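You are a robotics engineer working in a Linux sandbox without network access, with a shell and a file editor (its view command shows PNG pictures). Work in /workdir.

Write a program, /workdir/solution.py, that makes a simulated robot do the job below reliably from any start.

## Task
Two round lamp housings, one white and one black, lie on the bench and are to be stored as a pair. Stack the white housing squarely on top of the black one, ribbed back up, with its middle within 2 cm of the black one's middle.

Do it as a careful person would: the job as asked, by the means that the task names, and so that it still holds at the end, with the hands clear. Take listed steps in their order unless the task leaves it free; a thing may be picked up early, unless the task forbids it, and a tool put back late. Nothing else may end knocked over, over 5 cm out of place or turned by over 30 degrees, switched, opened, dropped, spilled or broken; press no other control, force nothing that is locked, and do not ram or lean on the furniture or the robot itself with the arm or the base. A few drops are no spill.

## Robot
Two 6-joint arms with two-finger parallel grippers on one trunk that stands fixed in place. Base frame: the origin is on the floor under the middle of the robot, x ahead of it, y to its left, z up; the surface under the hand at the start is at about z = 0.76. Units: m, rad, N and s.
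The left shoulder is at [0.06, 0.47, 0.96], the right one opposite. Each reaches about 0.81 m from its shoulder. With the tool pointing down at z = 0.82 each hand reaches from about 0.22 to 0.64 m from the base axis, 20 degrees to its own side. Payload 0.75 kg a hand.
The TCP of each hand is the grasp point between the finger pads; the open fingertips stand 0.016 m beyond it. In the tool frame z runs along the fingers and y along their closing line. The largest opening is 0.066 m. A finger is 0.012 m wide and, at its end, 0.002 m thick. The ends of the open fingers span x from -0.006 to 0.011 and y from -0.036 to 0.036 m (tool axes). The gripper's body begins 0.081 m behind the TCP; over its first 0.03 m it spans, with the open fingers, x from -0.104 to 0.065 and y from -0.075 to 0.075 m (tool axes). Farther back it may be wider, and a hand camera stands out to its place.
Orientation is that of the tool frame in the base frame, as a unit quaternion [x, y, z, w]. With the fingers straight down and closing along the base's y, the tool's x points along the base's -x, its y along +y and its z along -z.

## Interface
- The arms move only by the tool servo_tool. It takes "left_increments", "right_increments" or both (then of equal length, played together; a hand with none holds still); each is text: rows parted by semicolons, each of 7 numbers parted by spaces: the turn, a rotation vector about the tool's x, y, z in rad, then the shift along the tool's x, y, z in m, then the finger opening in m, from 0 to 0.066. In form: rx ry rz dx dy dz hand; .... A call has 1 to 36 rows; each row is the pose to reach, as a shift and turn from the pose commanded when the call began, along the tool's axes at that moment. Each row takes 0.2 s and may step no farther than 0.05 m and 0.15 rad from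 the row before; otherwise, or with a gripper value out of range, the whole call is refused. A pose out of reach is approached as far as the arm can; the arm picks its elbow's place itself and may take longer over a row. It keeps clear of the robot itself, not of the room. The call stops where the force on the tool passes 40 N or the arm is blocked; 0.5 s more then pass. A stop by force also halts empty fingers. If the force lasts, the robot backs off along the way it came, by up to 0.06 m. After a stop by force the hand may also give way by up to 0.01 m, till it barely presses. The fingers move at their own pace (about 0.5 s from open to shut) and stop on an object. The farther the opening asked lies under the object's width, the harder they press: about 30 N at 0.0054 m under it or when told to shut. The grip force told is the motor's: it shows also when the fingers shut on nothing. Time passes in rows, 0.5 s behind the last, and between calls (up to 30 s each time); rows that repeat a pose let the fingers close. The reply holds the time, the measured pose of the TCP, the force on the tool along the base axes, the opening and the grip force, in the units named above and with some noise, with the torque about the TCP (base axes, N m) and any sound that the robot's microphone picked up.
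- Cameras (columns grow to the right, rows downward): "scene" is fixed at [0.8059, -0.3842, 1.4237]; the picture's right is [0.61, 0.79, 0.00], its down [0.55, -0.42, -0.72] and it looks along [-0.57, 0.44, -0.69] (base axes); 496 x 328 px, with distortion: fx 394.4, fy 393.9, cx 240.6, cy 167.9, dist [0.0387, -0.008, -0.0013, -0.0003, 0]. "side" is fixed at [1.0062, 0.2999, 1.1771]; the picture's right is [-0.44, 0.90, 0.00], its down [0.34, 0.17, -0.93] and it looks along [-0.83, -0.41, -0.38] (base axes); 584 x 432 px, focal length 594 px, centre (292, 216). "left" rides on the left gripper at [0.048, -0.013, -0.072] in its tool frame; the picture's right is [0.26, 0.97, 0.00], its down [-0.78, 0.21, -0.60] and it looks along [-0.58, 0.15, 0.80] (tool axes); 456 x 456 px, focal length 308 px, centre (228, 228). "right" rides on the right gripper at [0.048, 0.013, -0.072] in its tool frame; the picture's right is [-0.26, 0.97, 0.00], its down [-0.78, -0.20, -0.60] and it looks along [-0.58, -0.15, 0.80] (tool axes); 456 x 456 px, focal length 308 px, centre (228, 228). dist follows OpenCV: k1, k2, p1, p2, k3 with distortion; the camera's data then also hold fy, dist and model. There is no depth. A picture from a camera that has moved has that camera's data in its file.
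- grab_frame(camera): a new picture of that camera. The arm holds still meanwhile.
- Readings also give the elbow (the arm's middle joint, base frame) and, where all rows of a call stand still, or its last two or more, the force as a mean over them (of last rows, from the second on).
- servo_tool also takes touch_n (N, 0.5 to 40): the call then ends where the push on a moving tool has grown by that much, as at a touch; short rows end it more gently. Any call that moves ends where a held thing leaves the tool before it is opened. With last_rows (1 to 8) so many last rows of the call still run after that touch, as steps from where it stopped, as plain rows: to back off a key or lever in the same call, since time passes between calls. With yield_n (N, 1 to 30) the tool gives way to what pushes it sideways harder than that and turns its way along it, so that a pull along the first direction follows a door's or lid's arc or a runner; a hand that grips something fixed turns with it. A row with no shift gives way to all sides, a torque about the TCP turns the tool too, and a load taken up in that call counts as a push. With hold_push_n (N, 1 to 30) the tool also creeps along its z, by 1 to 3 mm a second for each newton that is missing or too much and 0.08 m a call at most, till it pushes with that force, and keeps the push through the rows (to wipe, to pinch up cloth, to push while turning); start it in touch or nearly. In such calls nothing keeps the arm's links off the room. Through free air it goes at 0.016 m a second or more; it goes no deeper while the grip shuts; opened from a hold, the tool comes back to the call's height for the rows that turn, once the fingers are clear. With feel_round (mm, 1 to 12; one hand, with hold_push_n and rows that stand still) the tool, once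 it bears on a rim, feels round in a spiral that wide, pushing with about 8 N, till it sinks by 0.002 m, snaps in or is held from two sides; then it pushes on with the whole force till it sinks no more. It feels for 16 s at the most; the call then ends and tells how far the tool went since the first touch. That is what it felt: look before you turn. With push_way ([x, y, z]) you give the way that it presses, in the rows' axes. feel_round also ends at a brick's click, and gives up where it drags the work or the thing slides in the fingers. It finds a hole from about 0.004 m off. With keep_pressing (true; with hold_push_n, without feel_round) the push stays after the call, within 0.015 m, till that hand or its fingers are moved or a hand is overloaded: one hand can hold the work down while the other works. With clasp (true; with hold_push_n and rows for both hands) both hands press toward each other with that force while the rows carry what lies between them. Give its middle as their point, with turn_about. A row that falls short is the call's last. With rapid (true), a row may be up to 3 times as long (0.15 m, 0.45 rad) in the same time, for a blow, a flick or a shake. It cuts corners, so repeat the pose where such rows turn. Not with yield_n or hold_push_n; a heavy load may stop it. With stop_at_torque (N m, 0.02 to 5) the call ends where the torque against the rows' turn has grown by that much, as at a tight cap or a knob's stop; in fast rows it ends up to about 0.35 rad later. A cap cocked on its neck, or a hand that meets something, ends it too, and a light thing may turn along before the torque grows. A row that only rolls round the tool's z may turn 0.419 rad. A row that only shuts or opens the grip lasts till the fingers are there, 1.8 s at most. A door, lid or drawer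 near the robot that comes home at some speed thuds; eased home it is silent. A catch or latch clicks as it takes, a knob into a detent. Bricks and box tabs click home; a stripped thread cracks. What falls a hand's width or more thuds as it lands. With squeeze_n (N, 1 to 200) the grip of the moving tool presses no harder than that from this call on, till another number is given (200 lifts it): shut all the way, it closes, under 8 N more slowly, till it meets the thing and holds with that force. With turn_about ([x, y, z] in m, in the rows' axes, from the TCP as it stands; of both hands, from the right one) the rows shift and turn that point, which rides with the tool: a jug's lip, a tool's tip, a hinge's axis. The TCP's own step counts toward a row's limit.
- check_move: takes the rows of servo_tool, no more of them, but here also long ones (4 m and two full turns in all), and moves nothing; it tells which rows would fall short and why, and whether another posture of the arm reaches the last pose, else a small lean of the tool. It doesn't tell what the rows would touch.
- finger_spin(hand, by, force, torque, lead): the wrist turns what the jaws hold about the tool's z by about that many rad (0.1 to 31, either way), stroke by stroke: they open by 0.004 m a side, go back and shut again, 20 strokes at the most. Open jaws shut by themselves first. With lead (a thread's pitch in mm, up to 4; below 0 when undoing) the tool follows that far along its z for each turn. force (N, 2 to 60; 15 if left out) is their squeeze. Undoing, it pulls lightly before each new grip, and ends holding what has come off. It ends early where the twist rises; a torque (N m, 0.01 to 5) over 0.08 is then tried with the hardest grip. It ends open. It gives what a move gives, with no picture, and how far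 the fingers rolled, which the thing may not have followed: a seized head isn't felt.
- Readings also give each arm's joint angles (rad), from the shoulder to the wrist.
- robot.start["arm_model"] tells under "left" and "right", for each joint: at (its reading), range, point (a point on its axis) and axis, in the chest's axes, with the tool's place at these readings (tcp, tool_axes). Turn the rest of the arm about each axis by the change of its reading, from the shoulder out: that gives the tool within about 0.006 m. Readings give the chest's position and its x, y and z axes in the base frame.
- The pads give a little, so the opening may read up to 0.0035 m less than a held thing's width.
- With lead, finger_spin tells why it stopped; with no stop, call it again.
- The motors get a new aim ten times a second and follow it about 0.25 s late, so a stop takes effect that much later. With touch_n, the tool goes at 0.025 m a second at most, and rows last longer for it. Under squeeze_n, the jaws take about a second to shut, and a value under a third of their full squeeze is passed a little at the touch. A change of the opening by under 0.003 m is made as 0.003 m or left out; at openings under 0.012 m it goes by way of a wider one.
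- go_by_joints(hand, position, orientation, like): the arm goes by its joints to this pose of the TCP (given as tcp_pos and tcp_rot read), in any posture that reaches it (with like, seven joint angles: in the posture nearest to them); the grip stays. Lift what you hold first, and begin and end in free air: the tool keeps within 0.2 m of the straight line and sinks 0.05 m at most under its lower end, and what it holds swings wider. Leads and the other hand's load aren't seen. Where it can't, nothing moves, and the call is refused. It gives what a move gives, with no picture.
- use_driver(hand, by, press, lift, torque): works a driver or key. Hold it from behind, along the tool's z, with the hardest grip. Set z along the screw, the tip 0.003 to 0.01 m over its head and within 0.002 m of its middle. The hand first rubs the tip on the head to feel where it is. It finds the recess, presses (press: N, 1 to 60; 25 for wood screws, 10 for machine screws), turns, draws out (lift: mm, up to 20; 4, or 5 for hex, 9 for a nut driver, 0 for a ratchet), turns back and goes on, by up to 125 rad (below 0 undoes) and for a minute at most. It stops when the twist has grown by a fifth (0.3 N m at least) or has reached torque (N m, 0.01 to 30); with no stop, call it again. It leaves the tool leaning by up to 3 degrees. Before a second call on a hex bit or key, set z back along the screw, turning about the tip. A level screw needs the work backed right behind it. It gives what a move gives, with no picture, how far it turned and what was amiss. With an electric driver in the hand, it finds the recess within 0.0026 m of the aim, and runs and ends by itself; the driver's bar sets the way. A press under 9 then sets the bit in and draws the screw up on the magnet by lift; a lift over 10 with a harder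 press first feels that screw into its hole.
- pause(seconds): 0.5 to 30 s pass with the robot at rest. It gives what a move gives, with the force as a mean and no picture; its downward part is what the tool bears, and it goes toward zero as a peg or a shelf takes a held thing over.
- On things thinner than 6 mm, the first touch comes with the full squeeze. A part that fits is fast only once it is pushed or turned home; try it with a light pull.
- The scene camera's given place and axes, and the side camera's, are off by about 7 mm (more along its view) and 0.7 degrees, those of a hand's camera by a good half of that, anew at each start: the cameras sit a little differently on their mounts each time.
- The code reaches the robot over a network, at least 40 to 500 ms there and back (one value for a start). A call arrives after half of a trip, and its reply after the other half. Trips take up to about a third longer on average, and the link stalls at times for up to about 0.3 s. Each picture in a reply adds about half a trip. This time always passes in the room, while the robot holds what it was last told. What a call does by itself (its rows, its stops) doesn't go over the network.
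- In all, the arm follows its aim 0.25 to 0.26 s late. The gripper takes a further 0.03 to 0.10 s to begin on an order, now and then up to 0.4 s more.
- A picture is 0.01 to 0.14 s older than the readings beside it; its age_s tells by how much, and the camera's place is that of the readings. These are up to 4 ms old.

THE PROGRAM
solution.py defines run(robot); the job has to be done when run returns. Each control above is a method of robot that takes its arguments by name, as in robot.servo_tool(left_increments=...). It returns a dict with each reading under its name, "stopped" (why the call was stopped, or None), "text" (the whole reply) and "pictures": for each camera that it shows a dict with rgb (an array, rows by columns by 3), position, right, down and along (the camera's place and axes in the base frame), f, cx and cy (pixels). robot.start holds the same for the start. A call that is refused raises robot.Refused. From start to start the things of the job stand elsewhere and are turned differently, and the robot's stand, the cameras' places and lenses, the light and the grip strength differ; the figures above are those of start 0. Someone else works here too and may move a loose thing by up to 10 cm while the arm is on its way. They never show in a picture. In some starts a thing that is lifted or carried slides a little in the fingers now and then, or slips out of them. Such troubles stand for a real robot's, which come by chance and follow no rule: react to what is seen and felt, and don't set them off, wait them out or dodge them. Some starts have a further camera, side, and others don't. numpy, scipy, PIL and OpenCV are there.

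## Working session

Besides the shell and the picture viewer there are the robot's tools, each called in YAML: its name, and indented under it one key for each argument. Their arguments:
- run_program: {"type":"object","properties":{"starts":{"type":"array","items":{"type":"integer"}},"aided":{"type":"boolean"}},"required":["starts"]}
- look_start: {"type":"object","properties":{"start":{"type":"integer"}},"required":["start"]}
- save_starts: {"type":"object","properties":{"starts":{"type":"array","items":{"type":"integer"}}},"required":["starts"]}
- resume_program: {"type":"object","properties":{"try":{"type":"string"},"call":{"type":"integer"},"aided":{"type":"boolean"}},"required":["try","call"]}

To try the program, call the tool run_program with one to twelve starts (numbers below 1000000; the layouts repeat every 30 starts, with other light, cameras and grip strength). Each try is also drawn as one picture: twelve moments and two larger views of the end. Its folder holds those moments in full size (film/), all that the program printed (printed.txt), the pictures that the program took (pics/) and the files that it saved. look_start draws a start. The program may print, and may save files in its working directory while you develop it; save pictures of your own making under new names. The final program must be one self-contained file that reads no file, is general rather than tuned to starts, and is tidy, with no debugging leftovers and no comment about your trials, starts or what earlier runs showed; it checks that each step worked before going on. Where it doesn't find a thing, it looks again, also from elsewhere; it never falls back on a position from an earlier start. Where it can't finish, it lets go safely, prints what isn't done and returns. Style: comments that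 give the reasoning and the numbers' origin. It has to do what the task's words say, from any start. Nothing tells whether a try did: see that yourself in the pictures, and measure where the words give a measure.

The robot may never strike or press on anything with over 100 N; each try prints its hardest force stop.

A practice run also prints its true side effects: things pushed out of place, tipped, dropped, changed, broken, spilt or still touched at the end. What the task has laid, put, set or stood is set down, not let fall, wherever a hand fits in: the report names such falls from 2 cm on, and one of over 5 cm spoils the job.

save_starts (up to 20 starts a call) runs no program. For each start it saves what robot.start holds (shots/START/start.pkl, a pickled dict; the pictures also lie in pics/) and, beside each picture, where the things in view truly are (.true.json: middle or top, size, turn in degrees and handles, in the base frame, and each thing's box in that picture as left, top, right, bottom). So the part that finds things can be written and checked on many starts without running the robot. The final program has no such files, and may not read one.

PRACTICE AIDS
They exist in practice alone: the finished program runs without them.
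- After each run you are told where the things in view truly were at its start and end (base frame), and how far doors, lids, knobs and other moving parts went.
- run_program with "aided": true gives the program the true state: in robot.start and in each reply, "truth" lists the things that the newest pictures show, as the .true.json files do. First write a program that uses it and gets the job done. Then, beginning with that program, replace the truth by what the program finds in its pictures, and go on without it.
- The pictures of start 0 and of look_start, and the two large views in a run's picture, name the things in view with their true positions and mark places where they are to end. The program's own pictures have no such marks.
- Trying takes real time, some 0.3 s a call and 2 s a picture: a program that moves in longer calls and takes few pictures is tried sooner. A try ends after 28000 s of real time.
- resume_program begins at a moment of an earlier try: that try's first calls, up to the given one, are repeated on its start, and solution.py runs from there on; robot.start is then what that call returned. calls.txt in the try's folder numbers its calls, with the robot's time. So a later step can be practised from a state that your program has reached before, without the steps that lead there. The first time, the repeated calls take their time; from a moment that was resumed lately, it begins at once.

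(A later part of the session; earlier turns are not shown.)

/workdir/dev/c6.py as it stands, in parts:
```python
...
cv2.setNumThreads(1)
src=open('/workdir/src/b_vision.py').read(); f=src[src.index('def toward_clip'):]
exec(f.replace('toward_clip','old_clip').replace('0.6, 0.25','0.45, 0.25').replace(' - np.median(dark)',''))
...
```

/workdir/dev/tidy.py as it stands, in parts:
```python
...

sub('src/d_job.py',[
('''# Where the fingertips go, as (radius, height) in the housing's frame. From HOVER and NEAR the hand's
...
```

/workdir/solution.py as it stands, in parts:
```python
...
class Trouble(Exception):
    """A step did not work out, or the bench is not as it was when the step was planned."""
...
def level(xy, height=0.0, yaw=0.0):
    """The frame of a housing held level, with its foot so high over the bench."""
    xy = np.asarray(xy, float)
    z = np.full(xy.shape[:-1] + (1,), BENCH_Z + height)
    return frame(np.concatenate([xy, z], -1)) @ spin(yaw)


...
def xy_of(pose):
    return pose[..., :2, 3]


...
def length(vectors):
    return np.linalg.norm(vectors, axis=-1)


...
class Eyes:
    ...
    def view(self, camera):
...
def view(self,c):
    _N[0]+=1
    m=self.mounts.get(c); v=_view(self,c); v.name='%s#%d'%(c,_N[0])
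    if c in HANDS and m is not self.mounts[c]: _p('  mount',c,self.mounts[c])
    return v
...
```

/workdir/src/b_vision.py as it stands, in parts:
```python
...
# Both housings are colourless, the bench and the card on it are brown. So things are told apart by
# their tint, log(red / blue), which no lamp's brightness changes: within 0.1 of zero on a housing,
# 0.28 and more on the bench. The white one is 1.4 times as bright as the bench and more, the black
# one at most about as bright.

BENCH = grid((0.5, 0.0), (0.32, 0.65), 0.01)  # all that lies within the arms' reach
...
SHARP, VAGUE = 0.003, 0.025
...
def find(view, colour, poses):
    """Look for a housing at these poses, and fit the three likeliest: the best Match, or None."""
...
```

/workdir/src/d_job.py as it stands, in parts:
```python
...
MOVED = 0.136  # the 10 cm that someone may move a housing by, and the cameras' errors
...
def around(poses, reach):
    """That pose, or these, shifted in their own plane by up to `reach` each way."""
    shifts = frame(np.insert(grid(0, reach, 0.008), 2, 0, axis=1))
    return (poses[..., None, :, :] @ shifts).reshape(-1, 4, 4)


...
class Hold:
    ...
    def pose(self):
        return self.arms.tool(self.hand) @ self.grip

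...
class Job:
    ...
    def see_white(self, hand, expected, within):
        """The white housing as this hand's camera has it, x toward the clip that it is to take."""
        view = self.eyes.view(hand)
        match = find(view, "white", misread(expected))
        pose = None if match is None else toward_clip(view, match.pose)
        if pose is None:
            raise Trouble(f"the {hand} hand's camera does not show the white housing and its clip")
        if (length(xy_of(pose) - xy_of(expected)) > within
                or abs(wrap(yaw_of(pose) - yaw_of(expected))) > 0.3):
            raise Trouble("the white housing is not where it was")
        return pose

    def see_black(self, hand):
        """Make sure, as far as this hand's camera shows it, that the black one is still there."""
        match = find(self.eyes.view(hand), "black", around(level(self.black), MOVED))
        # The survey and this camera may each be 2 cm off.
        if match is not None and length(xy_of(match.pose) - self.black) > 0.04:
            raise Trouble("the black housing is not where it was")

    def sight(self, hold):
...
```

View /workdir/dev/m.png

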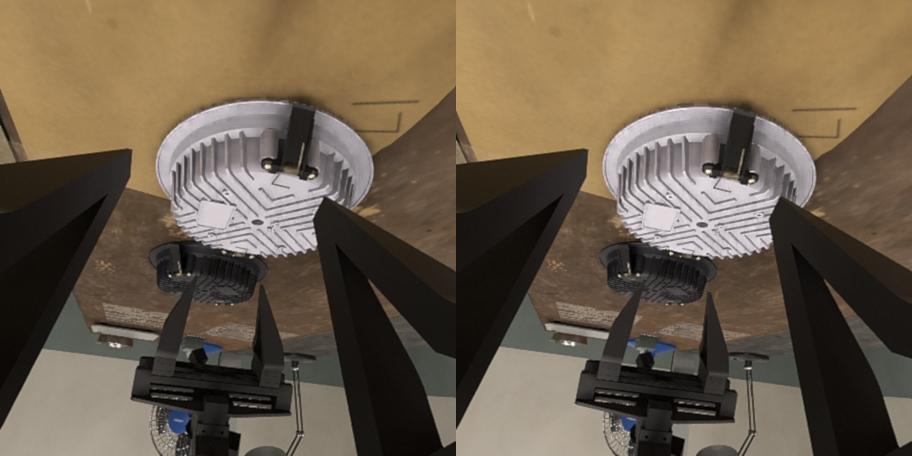

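```bash
cd /workdir && cp -r src src_v3 && python3 - <<'E'
p='src/d_job.py'; s=open(p).read()
old='''        match = find(self.eyes.view(hand), "black", around(level(self.black), MOVED))
        # The survey and this camera may each be 2 cm off.
        if match is not None and length(xy_of(match.pose) - self.black) > 0.04:
            raise Trouble("the black housing is not where it was")
'''
new='''        view = self.eyes.view(hand)
        match = find(view, "black", around(level(self.black), MOVED))
        if match is None or match.doubt > 2 * SHARP:
            return  # too much of it is hidden; it is looked for again before anything is set down
        # The survey may be 2 cm off, and this camera is turned by up to 6 degrees, which is 0.1 rad.
        errors = 0.02 + 0.1 * length(match.pose[:3, 3] - view.origin)
        if length(xy_of(match.pose) - self.black) > errors:
            raise Trouble("the black housing is not where it was")
'''
assert old in s
s=s.replace(old,new).replace("this camera is turned by up to 6 degrees, which is 0.1 rad.","this camera is turned by up to 0.1 rad (6 degrees).")
open(p,'w').write(s)
p='src/b_vision.py'; s=open(p).read()
old='''# their tint, log(red / blue), which no lamp's brightness changes: within 0.1 of zero on a housing,
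# 0.28 and more on the bench. The white one is 1.4 times as bright as the bench and more, the black
# one at most about as bright.
'''
new='''# their tint, log(red / blue), which no lamp's brightness changes. Once a camera's colour cast is
# taken out, it is within 0.1 of zero on a housing, and 0.28 and more on the bench. The white one is
# 1.4 times as bright as the bench and more, the black one at most about as bright.
'''
assert old in s
open(p,'w').write(s.replace(old,new))
E
dev/mk.sh final && diff solution.py dev/final_v3.py; awk 'length>100' solution.py; cp solution.py dev/final_v4.py; grep -n -i -E "truth|pickle|open\(|trace|start [0-9]" solution.py
```

```text
149,151c149,151
< # their tint, log(red / blue), which no lamp's brightness changes. Once a camera's colour cast is
< # taken out, it is within 0.1 of zero on a housing, and 0.28 and more on the bench. The white one is
< # 1.4 times as bright as the bench and more, the black one at most about as bright.
---
> # their tint, log(red / blue), which no lamp's brightness changes: within 0.1 of zero on a housing,
> # 0.28 and more on the bench. The white one is 1.4 times as bright as the bench and more, the black
> # one at most about as bright.
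938,944c938,940
<         view = self.eyes.view(hand)
<         match = find(view, "black", around(level(self.black), MOVED))
<         if match is None or match.doubt > 2 * SHARP:
<             return  # too much of it is hidden; it is looked for again before anything is set down
<         # The survey may be 2 cm off, and this camera is turned by up to 0.1 rad (6 degrees).
<         errors = 0.02 + 0.1 * length(match.pose[:3, 3] - view.origin)
<         if length(xy_of(match.pose) - self.black) > errors:
---
>         match = find(self.eyes.view(hand), "black", around(level(self.black), MOVED))
>         # The survey and this camera may each be 2 cm off.
>         if match is not None and length(xy_of(match.pose) - self.black) > 0.04:
```

run_program:
  starts: [2014,2027]

```text
start 2014: the program ran to its end; ended at 182 s after 118 calls; force stops 0; side effects: none; picture: runs/041_start2014/film.png
truly, at the start (base frame, m): downlight housing middle [0.518, 0.172, 0.781], turned 140.0 degrees; downlight housing middle [0.465, -0.178, 0.78], turned -47.0 degrees; spring clip middle [0.411, -0.12, 0.783], turned to -0.0 degrees (shut 0.0, open 145.0); spring clip middle [0.458, 0.223, 0.785], turned to -0.0 degrees (shut 0.0, open 145.0); spring clip middle [0.519, -0.236, 0.783], turned to -0.0 degrees (shut 0.0, open 145.0); spring clip middle [0.579, 0.121, 0.783], turned to -0.0 degrees (shut 0.0, open 145.0)
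truly, at the end (base frame, m): downlight housing middle [0.465, -0.179, 0.819], turned 97.0 degrees; downlight housing middle [0.465, -0.178, 0.78], turned -47.0 degrees; spring clip middle [0.474, -0.258, 0.822], turned to -0.0 degrees (shut 0.0, open 145.0); spring clip middle [0.455, -0.101, 0.822], turned to -0.0 degrees (shut 0.0, open 145.0); spring clip middle [0.519, -0.236, 0.783], turned to -0.0 degrees (shut 0.0, open 145.0); spring clip middle [0.411, -0.12, 0.783], turned to -0.0 degrees (shut 0.0, open 145.0); polybag middle [0.425, -0.696, 0.76]
truly, parts that move: spring clip turns from 0 (shut) to 145 (open) degrees: -0 at the start, -0 to -0 on the way, -0 at the end; spring clip turns from 0 (shut) to 145 (open) degrees: -0 at the start, -0 to -0 on the way, -0 at the end; spring clip turns from 0 (shut) to 145 (open) degrees: -0 at the start, -0 to -0 on the way, -0 at the end; spring clip turns from 0 (shut) to 145 (open) degrees: -0 at the start, -0 to -0 on the way, -0 at the end; spring clip turns from 0 (shut) to 145 (open) degrees: -0 at the start, -0 to -0 on the way, -0 at the end; spring clip turns from 0 (shut) to 145 (open) degrees: -0 at the start, -0 to -0 on the way, -0 at the end; spring clip turns from 0 (shut) to 145 (open) degrees: -0 at the start, -0 to -0 on the way, -0 at the end; spring clip turns from 0 (shut) to 145 (open) degrees: -0 at the start, -0 to -0 on the way, -0 at the end
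The left hand carries the white housing beside the black one.
The right hand carries the white housing onto the black one.
Done: the white housing lies on the black one, 1 mm off its middle and 0 degrees off level.

start 2027: the program ran to its end; ended at 184 s after 133 calls; force stops 0; side effects: none; picture: runs/041_start2027/film.png
truly, at the start (base frame, m): downlight housing middle [0.468, 0.422, 0.781], turned 140.0 degrees; downlight housing middle [0.331, -0.067, 0.78], turned 179.0 degrees; spring clip middle [0.252, -0.066, 0.783], turned to -0.0 degrees (shut 0.0, open 145.0); spring clip middle [0.41, -0.068, 0.783], turned to -0.0 degrees (shut 0.0, open 145.0); spring clip middle [0.408, 0.473, 0.785], turned to -0.0 degrees (shut 0.0, open 145.0); spring clip middle [0.529, 0.371, 0.783], turned to -0.0 degrees (shut 0.0, open 145.0)
truly, at the end (base frame, m): downlight housing middle [0.331, -0.067, 0.819], turned 137.0 degrees; downlight housing middle [0.331, -0.067, 0.78], turned 179.0 degrees; spring clip middle [0.272, -0.013, 0.822], turned to -0.0 degrees (shut 0.0, open 145.0); spring clip middle [0.389, -0.12, 0.822], turned to -0.0 degrees (shut 0.0, open 145.0); spring clip middle [0.252, -0.066, 0.783], turned to -0.0 degrees (shut 0.0, open 145.0); spring clip middle [0.41, -0.068, 0.783], turned to -0.0 degrees (shut 0.0, open 145.0); polybag middle [0.375, -0.446, 0.76]; polybag middle [0.68, -0.426, 0.76]
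truly, parts that move: spring clip turns from 0 (shut) to 145 (open) degrees: -0 at the start, -0 to -0 on the way, -0 at the end; spring clip turns from 0 (shut) to 145 (open) degrees: -0 at the start, -0 to -0 on the way, -0 at the end; spring clip turns from 0 (shut) to 145 (open) degrees: -0 at the start, -0 to -0 on the way, -0 at the end; spring clip turns from 0 (shut) to 145 (open) degrees: -0 at the start, -0 to -0 on the way, -0 at the end; spring clip turns from 0 (shut) to 145 (open) degrees: -0 at the start, -0 to -0 on the way, -0 at the end; spring clip turns from 0 (shut) to 145 (open) degrees: 0 at the start, 0 to 0 on the way, 0 at the end; spring clip turns from 0 (shut) to 145 (open) degrees: -0 at the start, -0 to -0 on the way, -0 at the end; spring clip turns from 0 (shut) to 145 (open) degrees: 0.4 at the start, 0.4 to 0.4 on the way, 0.4 at the end
The left hand carries the white housing onto the black one.
Looking again, as a move did not run to its end: stopped in row 7 (left hand): the held thing left the tool; the commanded pose is now the measured one.
The left hand carries the white housing onto the black one.
Done: the white housing lies on the black one, 1 mm off its middle and 0 degrees off level.
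```

run_program:
  starts: [2040,2041,2042,2043,2045,2046,2047,2048,2049,2050]

```text
start 2040: the program ran to its end; ended at 248 s after 143 calls; force stops 0; side effects: none; picture: runs/042_start2040/film.png
truly, at the start (base frame, m): downlight housing middle [0.468, 0.122, 0.781], turned 140.0 degrees; downlight housing middle [0.38, -0.169, 0.78], turned 100.0 degrees; spring clip middle [0.408, 0.173, 0.785], turned to -0.0 degrees (shut 0.0, open 145.0); spring clip middle [0.367, -0.091, 0.783], turned to -0.0 degrees (shut 0.0, open 145.0); spring clip middle [0.393, -0.247, 0.783], turned to -0.0 degrees (shut 0.0, open 145.0); spring clip middle [0.529, 0.071, 0.783], turned to -0.0 degrees (shut 0.0, open 145.0)
truly, at the end (base frame, m): downlight housing middle [0.38, -0.17, 0.819], turned 107.0 degrees; downlight housing middle [0.38, -0.169, 0.78], turned 100.0 degrees; spring clip middle [0.357, -0.094, 0.822], turned to -0.0 degrees (shut 0.0, open 145.0); spring clip middle [0.403, -0.246, 0.822], turned to -0.0 degrees (shut 0.0, open 145.0); spring clip middle [0.367, -0.091, 0.783], turned to -0.0 degrees (shut 0.0, open 145.0); spring clip middle [0.393, -0.247, 0.783], turned to -0.0 degrees (shut 0.0, open 145.0)
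truly, parts that move: spring clip turns from 0 (shut) to 145 (open) degrees: -0 at the start, -0 to -0 on the way, -0 at the end; spring clip turns from 0 (shut) to 145 (open) degrees: -0 at the start, -0 to -0 on the way, -0 at the end; spring clip turns from 0 (shut) to 145 (open) degrees: -0 at the start, -0 to -0 on the way, -0 at the end; spring clip turns from 0 (shut) to 145 (open) degrees: -0 at the start, -0 to -0 on the way, -0 at the end; spring clip turns from 0 (shut) to 145 (open) degrees: -0 at the start, -0 to -0 on the way, -0 at the end; spring clip turns from 0 (shut) to 145 (open) degrees: 1.1 at the start, 1.1 to 1.1 on the way, 1.1 at the end; spring clip turns from 0 (shut) to 145 (open) degrees: -0 at the start, -0 to -0 on the way, -0 at the end; spring clip turns from 0 (shut) to 145 (open) degrees: -0 at the start, -0 to -0 on the way, -0 at the end
The left hand carries the white housing onto the black one.
Setting it down, as the white housing has swung down in the fingers.
The left hand carries the white housing beside the black one.
The left hand carries the white housing onto the black one.
Done: the white housing lies on the black one, 1 mm off its middle and 1 degrees off level.

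start 2041: the program ran to its end; ended at 103 s after 70 calls; force stops 0; side effects: none; picture: runs/042_start2041/film.png
truly, at the start (base frame, m): downlight housing middle [0.518, 0.172, 0.781], turned 140.0 degrees; downlight housing middle [0.352, -0.109, 0.78], turned 3.0 degrees; spring clip middle [0.273, -0.113, 0.783], turned to -0.0 degrees (shut 0.0, open 145.0); spring clip middle [0.431, -0.105, 0.783], turned to -0.0 degrees (shut 0.0, open 145.0); spring clip middle [0.458, 0.223, 0.785], turned to -0.0 degrees (shut 0.0, open 145.0); spring clip middle [0.579, 0.121, 0.783], turned to -0.0 degrees (shut 0.0, open 145.0)
truly, at the end (base frame, m): downlight housing middle [0.352, -0.108, 0.819], turned 142.0 degrees; downlight housing middle [0.352, -0.109, 0.78], turned 3.0 degrees; spring clip middle [0.29, -0.059, 0.822], turned to -0.0 degrees (shut 0.0, open 145.0); spring clip middle [0.414, -0.158, 0.822], turned to -0.0 degrees (shut 0.0, open 145.0); spring clip middle [0.273, -0.113, 0.783], turned to -0.0 degrees (shut 0.0, open 145.0); spring clip middle [0.431, -0.105, 0.783], turned to -0.0 degrees (shut 0.0, open 145.0)
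truly, parts that move: spring clip turns from 0 (shut) to 145 (open) degrees: -0 at the start, -0 to -0 on the way, -0 at the end; spring clip turns from 0 (shut) to 145 (open) degrees: -0 at the start, -0 to -0 on the way, -0 at the end; spring clip turns from 0 (shut) to 145 (open) degrees: -0 at the start, -0 to -0 on the way, -0 at the end; spring clip turns from 0 (shut) to 145 (open) degrees: -0 at the start, -0 to -0 on the way, -0 at the end; spring clip turns from 0 (shut) to 145 (open) degrees: -0 at the start, -0 to -0 on the way, -0 at the end; spring clip turns from 0 (shut) to 145 (open) degrees: -0 at the start, -0 to -0 on the way, -0 at the end; spring clip turns from 0 (shut) to 145 (open) degrees: 1.2 at the start, 1.2 to 1.2 on the way, 1.2 at the end; spring clip turns from 0 (shut) to 145 (open) degrees: -0 at the start, -0 to -0 on the way, -0 at the end
The left hand carries the white housing onto the black one.
Done: the white housing lies on the black one, 1 mm off its middle and 0 degrees off level.

start 2042: the program ran to its end; ended at 137 s after 95 calls; force stops 0; side effects: none; picture: runs/042_start2042/film.png
truly, at the start (base frame, m): downlight housing middle [0.468, 0.422, 0.781], turned 140.0 degrees; downlight housing middle [0.367, -0.106, 0.78], turned 95.0 degrees; spring clip middle [0.359, -0.027, 0.783], turned to -0.0 degrees (shut 0.0, open 145.0); spring clip middle [0.375, -0.185, 0.783], turned to -0.0 degrees (shut 0.0, open 145.0); spring clip middle [0.408, 0.473, 0.785], turned to -0.0 degrees (shut 0.0, open 145.0); spring clip middle [0.529, 0.371, 0.783], turned to -0.0 degrees (shut 0.0, open 145.0)
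truly, at the end (base frame, m): downlight housing middle [0.367, -0.106, 0.819], turned 144.0 degrees; downlight housing middle [0.367, -0.106, 0.78], turned 95.0 degrees; spring clip middle [0.303, -0.059, 0.822], turned to -0.0 degrees (shut 0.0, open 145.0); spring clip middle [0.432, -0.152, 0.822], turned to -0.0 degrees (shut 0.0, open 145.0); spring clip middle [0.359, -0.027, 0.783], turned to -0.0 degrees (shut 0.0, open 145.0); spring clip middle [0.375, -0.185, 0.783], turned to -0.0 degrees (shut 0.0, open 145.0); polybag middle [0.375, -0.446, 0.76]; polybag middle [0.68, -0.426, 0.76]
truly, parts that move: spring clip turns from 0 (shut) to 145 (open) degrees: -0 at the start, -0 to -0 on the way, -0 at the end; spring clip turns from 0 (shut) to 145 (open) degrees: -0 at the start, -0 to -0 on the way, -0 at the end; spring clip turns from 0 (shut) to 145 (open) degrees: -0 at the start, -0 to -0 on the way, -0 at the end; spring clip turns from 0 (shut) to 145 (open) degrees: -0 at the start, -0 to -0 on the way, -0 at the end; spring clip turns from 0 (shut) to 145 (open) degrees: 0.3 at the start, 0.3 to 0.3 on the way, 0.3 at the end; spring clip turns from 0 (shut) to 145 (open) degrees: -0 at the start, -0 to -0 on the way, -0 at the end; spring clip turns from 0 (shut) to 145 (open) degrees: -0 at the start, -0 to -0 on the way, -0 at the end; spring clip turns from 0 (shut) to 145 (open) degrees: -0 at the start, -0 to -0 on the way, -0 at the end
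The left hand carries the white housing onto the black one.
Done: the white housing lies on the black one, 1 mm off its middle and 0 degrees off level.

start 2043: the program ran to its end; ended at 117 s after 69 calls; force stops 0; side effects: none; picture: runs/042_start2043/film.png
truly, at the start (base frame, m): downlight housing middle [0.518, 0.222, 0.781], turned 140.0 degrees; downlight housing middle [0.464, -0.082, 0.78], turned -59.0 degrees; spring clip middle [0.458, 0.273, 0.785], turned to -0.0 degrees (shut 0.0, open 145.0); spring clip middle [0.423, -0.014, 0.783], turned to -0.0 degrees (shut 0.0, open 145.0); spring clip middle [0.579, 0.171, 0.783], turned to -0.0 degrees (shut 0.0, open 145.0); spring clip middle [0.505, -0.15, 0.783], turned to -0.0 degrees (shut 0.0, open 145.0)
truly, at the end (base frame, m): downlight housing middle [0.464, -0.082, 0.819], turned 140.0 degrees; downlight housing middle [0.464, -0.082, 0.78], turned -59.0 degrees; spring clip middle [0.403, -0.032, 0.822], turned to -0.0 degrees (shut 0.0, open 145.0); spring clip middle [0.525, -0.133, 0.822], turned to -0.0 degrees (shut 0.0, open 145.0); spring clip middle [0.423, -0.014, 0.783], turned to -0.0 degrees (shut 0.0, open 145.0); spring clip middle [0.505, -0.15, 0.783], turned to -0.0 degrees (shut 0.0, open 145.0)
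truly, parts that move: spring clip turns from 0 (shut) to 145 (open) degrees: -0 at the start, -0 to -0 on the way, -0 at the end; spring clip turns from 0 (shut) to 145 (open) degrees: -0 at the start, -0 to -0 on the way, -0 at the end; spring clip turns from 0 (shut) to 145 (open) degrees: -0 at the start, -0 to -0 on the way, -0 at the end; spring clip turns from 0 (shut) to 145 (open) degrees: -0 at the start, -0 to -0 on the way, -0 at the end; spring clip turns from 0 (shut) to 145 (open) degrees: 0.1 at the start, 0 to 0.1 on the way, 0 at the end; spring clip turns from 0 (shut) to 145 (open) degrees: -0 at the start, -0 to -0 on the way, -0 at the end; spring clip turns from 0 (shut) to 145 (open) degrees: 0.8 at the start, 0.8 to 0.8 on the way, 0.8 at the end; spring clip turns from 0 (shut) to 145 (open) degrees: -0 at the start, -0 to -0 on the way, -0 at the end
The left hand carries the white housing onto the black one.
Done: the white housing lies on the black one, 0 mm off its middle and 1 degrees off level.

start 2045: the program ran to its end; ended at 160 s after 97 calls; force stops 0; side effects: none; picture: runs/042_start2045/film.png
truly, at the start (base frame, m): downlight housing middle [0.468, 0.172, 0.781], turned 140.0 degrees; downlight housing middle [0.322, -0.139, 0.78], turned -82.0 degrees; spring clip middle [0.333, -0.217, 0.783], turned to -0.0 degrees (shut 0.0, open 145.0); spring clip middle [0.311, -0.061, 0.783], turned to -0.0 degrees (shut 0.0, open 145.0); spring clip middle [0.408, 0.223, 0.785], turned to -0.0 degrees (shut 0.0, open 145.0); spring clip middle [0.529, 0.121, 0.783], turned to -0.0 degrees (shut 0.0, open 145.0)
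truly, at the end (base frame, m): downlight housing middle [0.323, -0.139, 0.819], turned 138.0 degrees; downlight housing middle [0.322, -0.139, 0.78], turned -82.0 degrees; spring clip middle [0.265, -0.086, 0.822], turned to -0.0 degrees (shut 0.0, open 145.0); spring clip middle [0.381, -0.193, 0.822], turned to -0.0 degrees (shut 0.0, open 145.0); spring clip middle [0.311, -0.061, 0.783], turned to -0.0 degrees (shut 0.0, open 145.0); spring clip middle [0.333, -0.217, 0.783], turned to -0.0 degrees (shut 0.0, open 145.0)
truly, parts that move: spring clip turns from 0 (shut) to 145 (open) degrees: -0 at the start, -0 to -0 on the way, -0 at the end; spring clip turns from 0 (shut) to 145 (open) degrees: -0 at the start, -0 to -0 on the way, -0 at the end; spring clip turns from 0 (shut) to 145 (open) degrees: -0 at the start, -0 to -0 on the way, -0 at the end; spring clip turns from 0 (shut) to 145 (open) degrees: -0 at the start, -0 to -0 on the way, -0 at the end; spring clip turns from 0 (shut) to 145 (open) degrees: -0 at the start, -0 to -0 on the way, -0 at the end; spring clip turns from 0 (shut) to 145 (open) degrees: -0 at the start, -0 to -0 on the way, -0 at the end; spring clip turns from 0 (shut) to 145 (open) degrees: 0.1 at the start, 0.1 to 0.1 on the way, 0.1 at the end; spring clip turns from 0 (shut) to 145 (open) degrees: -0 at the start, -0 to -0 on the way, -0 at the end
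The left hand carries the white housing onto the black one.
Done: the white housing lies on the black one, 1 mm off its middle and 0 degrees off level.

start 2046: the program ran to its end; ended at 224 s after 167 calls; force stops 0; side effects: none; picture: runs/042_start2046/film.png
truly, at the start (base frame, m): downlight housing middle [0.468, 0.322, 0.781], turned 140.0 degrees; downlight housing middle [0.399, -0.067, 0.78], turned 74.0 degrees; spring clip middle [0.408, 0.373, 0.785], turned to -0.0 degrees (shut 0.0, open 145.0); spring clip middle [0.42, 0.009, 0.783], turned to -0.0 degrees (shut 0.0, open 145.0); spring clip middle [0.529, 0.271, 0.783], turned to -0.0 degrees (shut 0.0, open 145.0); spring clip middle [0.378, -0.143, 0.783], turned to -0.0 degrees (shut 0.0, open 145.0)
truly, at the end (base frame, m): downlight housing middle [0.398, -0.064, 0.819], turned 151.0 degrees; downlight housing middle [0.399, -0.064, 0.78], turned 74.0 degrees; spring clip middle [0.329, -0.025, 0.822], turned to -0.0 degrees (shut 0.0, open 145.0); spring clip middle [0.468, -0.102, 0.822], turned to -0.0 degrees (shut 0.0, open 145.0); spring clip middle [0.378, -0.14, 0.783], turned to -0.0 degrees (shut 0.0, open 145.0); spring clip middle [0.42, 0.012, 0.783], turned to -0.0 degrees (shut 0.0, open 145.0); polybag middle [0.375, -0.546, 0.76]; polybag middle [0.68, -0.526, 0.76]
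truly, parts that move: spring clip turns from 0 (shut) to 145 (open) degrees: -0 at the start, -0 to -0 on the way, -0 at the end; spring clip turns from 0 (shut) to 145 (open) degrees: -0 at the start, -0 to -0 on the way, -0 at the end; spring clip turns from 0 (shut) to 145 (open) degrees: -0 at the start, -0 to -0 on the way, -0 at the end; spring clip turns from 0 (shut) to 145 (open) degrees: -0 at the start, -0 to -0 on the way, -0 at the end; spring clip turns from 0 (shut) to 145 (open) degrees: -0 at the start, -0 to -0 on the way, -0 at the end; spring clip turns from 0 (shut) to 145 (open) degrees: -0 at the start, -0 to -0 on the way, -0 at the end; spring clip turns from 0 (shut) to 145 (open) degrees: -0 at the start, -0 to -0 on the way, -0 at the end; spring clip turns from 0 (shut) to 145 (open) degrees: -0 at the start, -0 to -0 on the way, -0 at the end
The left hand carries the white housing onto the black one.
Seating it again, as it lies on the black one 13 mm off its middle and 10 degrees off level.
The left hand carries the white housing onto the black one.
Seating it again, as it lies on the black one 6 mm off its middle and 3 degrees off level.
The left hand carries the white housing onto the black one.
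Done: the white housing lies on the black one, 1 mm off its middle and 0 degrees off level.

start 2047: the program ran to its end; ended at 210 s after 141 calls; force stops 0; side effects: none; picture: runs/042_start2047/film.png
truly, at the start (base frame, m): downlight housing middle [0.568, 0.172, 0.781], turned 140.0 degrees; downlight housing middle [0.472, -0.17, 0.78], turned 39.0 degrees; spring clip middle [0.41, -0.22, 0.783], turned to -0.0 degrees (shut 0.0, open 145.0); spring clip middle [0.534, -0.121, 0.783], turned to -0.0 degrees (shut 0.0, open 145.0)
truly, at the end (base frame, m): downlight housing middle [0.567, -0.151, 0.819], turned 99.0 degrees; downlight housing middle [0.566, -0.151, 0.78], turned 40.0 degrees; spring clip middle [0.579, -0.229, 0.822], turned to -0.0 degrees (shut 0.0, open 145.0); spring clip middle [0.555, -0.073, 0.822], turned to -0.0 degrees (shut 0.0, open 145.0); spring clip middle [0.505, -0.202, 0.783], turned to -0.0 degrees (shut 0.0, open 145.0); spring clip middle [0.628, -0.101, 0.783], turned to -0.0 degrees (shut 0.0, open 145.0)
truly, parts that move: spring clip turns from 0 (shut) to 145 (open) degrees: -0 at the start, -0 to -0 on the way, -0 at the end; spring clip turns from 0 (shut) to 145 (open) degrees: -0 at the start, -0 to -0 on the way, -0 at the end; spring clip turns from 0 (shut) to 145 (open) degrees: -0 at the start, -0 to -0 on the way, -0 at the end; spring clip turns from 0 (shut) to 145 (open) degrees: -0 at the start, -0 to -0 on the way, -0 at the end; spring clip turns from 0 (shut) to 145 (open) degrees: -0 at the start, -0 to -0 on the way, -0 at the end; spring clip turns from 0 (shut) to 145 (open) degrees: -0 at the start, -0 to -0 on the way, -0 at the end; spring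 clip turns from 0 (shut) to 145 (open) degrees: -0 at the start, -0 to -0 on the way, -0 at the end; spring clip turns from 0 (shut) to 145 (open) degrees: -0 at the start, -0 to -0 on the way, -0 at the end
The left hand carries the white housing beside the black one.
The right hand carries the white housing onto the black one.
Done: the white housing lies on the black one, 1 mm off its middle and 1 degrees off level.

start 2048: the program ran to its end; ended at 109 s after 81 calls; force stops 0; side effects: none; picture: runs/042_start2048/film.png
truly, at the start (base frame, m): downlight housing middle [0.468, 0.322, 0.781], turned 140.0 degrees; downlight housing middle [0.37, -0.048, 0.78], turned -118.0 degrees; spring clip middle [0.408, 0.373, 0.785], turned to -0.0 degrees (shut 0.0, open 145.0); spring clip middle [0.529, 0.271, 0.783], turned to -0.0 degrees (shut 0.0, open 145.0); spring clip middle [0.333, -0.118, 0.783], turned to -0.0 degrees (shut 0.0, open 145.0); spring clip middle [0.407, 0.022, 0.783], turned to -0.0 degrees (shut 0.0, open 145.0)
truly, at the end (base frame, m): downlight housing middle [0.301, -0.076, 0.819], turned 145.0 degrees; downlight housing middle [0.3, -0.076, 0.78], turned -117.0 degrees; spring clip middle [0.236, -0.03, 0.822], turned to -0.0 degrees (shut 0.0, open 145.0); spring clip middle [0.365, -0.121, 0.822], turned to -0.0 degrees (shut 0.0, open 145.0); spring clip middle [0.337, -0.006, 0.783], turned to -0.0 degrees (shut 0.0, open 145.0); spring clip middle [0.264, -0.147, 0.783], turned to -0.0 degrees (shut 0.0, open 145.0); polybag middle [0.375, -0.546, 0.76]
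truly, parts that move: spring clip turns from 0 (shut) to 145 (open) degrees: -0 at the start, -0 to -0 on the way, -0 at the end; spring clip turns from 0 (shut) to 145 (open) degrees: -0 at the start, -0 to -0 on the way, -0 at the end; spring clip turns from 0 (shut) to 145 (open) degrees: -0 at the start, -0 to -0 on the way, -0 at the end; spring clip turns from 0 (shut) to 145 (open) degrees: -0 at the start, -0 to -0 on the way, -0 at the end; spring clip turns from 0 (shut) to 145 (open) degrees: -0 at the start, -0 to -0 on the way, -0 at the end; spring clip turns from 0 (shut) to 145 (open) degrees: -0 at the start, -0 to -0 on the way, -0 at the end; spring clip turns from 0 (shut) to 145 (open) degrees: -0 at the start, -0 to -0 on the way, -0 at the end; spring clip turns from 0 (shut) to 145 (open) degrees: -0 at the start, -0 to -0 on the way, -0 at the end
The left hand carries the white housing onto the black one.
Looking again, as the black housing is not where it was.
The left hand carries the white housing onto the black one.
Done: the white housing lies on the black one, 1 mm off its middle and 0 degrees off level.

start 2049: the program ran to its end; ended at 101 s after 68 calls; force stops 0; side effects: none; picture: runs/042_start2049/film.png
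truly, at the start (base frame, m): downlight housing middle [0.468, 0.172, 0.781], turned 140.0 degrees; downlight housing middle [0.347, -0.154, 0.78], turned -71.0 degrees; spring clip middle [0.408, 0.223, 0.785], turned to -0.0 degrees (shut 0.0, open 145.0); spring clip middle [0.529, 0.121, 0.783], turned to -0.0 degrees (shut 0.0, open 145.0); spring clip middle [0.322, -0.079, 0.783], turned to -0.0 degrees (shut 0.0, open 145.0); spring clip middle [0.372, -0.229, 0.783], turned to -0.0 degrees (shut 0.0, open 145.0)
truly, at the end (base frame, m): downlight housing middle [0.347, -0.154, 0.819], turned 143.0 degrees; downlight housing middle [0.347, -0.154, 0.78], turned -71.0 degrees; spring clip middle [0.283, -0.106, 0.822], turned to -0.0 degrees (shut 0.0, open 145.0); spring clip middle [0.41, -0.201, 0.822], turned to -0.0 degrees (shut 0.0, open 145.0); spring clip middle [0.322, -0.079, 0.783], turned to -0.0 degrees (shut 0.0, open 145.0); spring clip middle [0.372, -0.229, 0.783], turned to -0.0 degrees (shut 0.0, open 145.0)
truly, parts that move: spring clip turns from 0 (shut) to 145 (open) degrees: -0 at the start, -0 to -0 on the way, -0 at the end; spring clip turns from 0 (shut) to 145 (open) degrees: -0 at the start, -0 to -0 on the way, -0 at the end; spring clip turns from 0 (shut) to 145 (open) degrees: -0 at the start, -0 to -0 on the way, -0 at the end; spring clip turns from 0 (shut) to 145 (open) degrees: -0 at the start, -0 to -0 on the way, -0 at the end; spring clip turns from 0 (shut) to 145 (open) degrees: -0 at the start, -0 to -0 on the way, -0 at the end; spring clip turns from 0 (shut) to 145 (open) degrees: -0 at the start, -0 to -0 on the way, -0 at the end; spring clip turns from 0 (shut) to 145 (open) degrees: -0 at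 the start, -0 to -0 on the way, -0 at the end; spring clip turns from 0 (shut) to 145 (open) degrees: -0 at the start, -0 to -0 on the way, -0 at the end
The left hand carries the white housing onto the black one.
Done: the white housing lies on the black one, 1 mm off its middle and 0 degrees off level.

start 2050: the program ran to its end; ended at 152 s after 92 calls; force stops 0; side effects: none; picture: runs/042_start2050/film.png
truly, at the start (base frame, m): downlight housing middle [0.518, 0.372, 0.781], turned 140.0 degrees; downlight housing middle [0.352, -0.061, 0.78], turned -156.0 degrees; spring clip middle [0.279, -0.093, 0.783], turned to -0.0 degrees (shut 0.0, open 145.0); spring clip middle [0.425, -0.029, 0.783], turned to -0.0 degrees (shut 0.0, open 145.0); spring clip middle [0.458, 0.423, 0.785], turned to -0.0 degrees (shut 0.0, open 145.0); spring clip middle [0.579, 0.321, 0.783], turned to -0.0 degrees (shut 0.0, open 145.0)
truly, at the end (base frame, m): downlight housing middle [0.351, -0.061, 0.819], turned 142.0 degrees; downlight housing middle [0.352, -0.061, 0.78], turned -156.0 degrees; spring clip middle [0.289, -0.012, 0.822], turned to -0.0 degrees (shut 0.0, open 145.0); spring clip middle [0.414, -0.109, 0.822], turned to -0.0 degrees (shut 0.0, open 145.0); spring clip middle [0.279, -0.093, 0.783], turned to -0.0 degrees (shut 0.0, open 145.0); spring clip middle [0.425, -0.029, 0.783], turned to -0.0 degrees (shut 0.0, open 145.0); polybag middle [0.425, -0.496, 0.76]; polybag middle [0.73, -0.476, 0.76]
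truly, parts that move: spring clip turns from 0 (shut) to 145 (open) degrees: -0 at the start, -0 to -0 on the way, -0 at the end; spring clip turns from 0 (shut) to 145 (open) degrees: -0 at the start, -0 to -0 on the way, -0 at the end; spring clip turns from 0 (shut) to 145 (open) degrees: -0 at the start, -0 to -0 on the way, -0 at the end; spring clip turns from 0 (shut) to 145 (open) degrees: -0 at the start, -0 to -0 on the way, -0 at the end; spring clip turns from 0 (shut) to 145 (open) degrees: 0.1 at the start, 0.1 to 0.1 on the way, 0.1 at the end; spring clip turns from 0 (shut) to 145 (open) degrees: -0 at the start, -0 to -0 on the way, -0 at the end; spring clip turns from 0 (shut) to 145 (open) degrees: 0.7 at the start, 0.7 to 0.7 on the way, 0.7 at the end; spring clip turns from 0 (shut) to 145 (open) degrees: -0 at the start, -0 to -0 on the way, -0 at the end
The left hand carries the white housing onto the black one.
Done: the white housing lies on the black one, 1 mm off its middle and 0 degrees off level.
```

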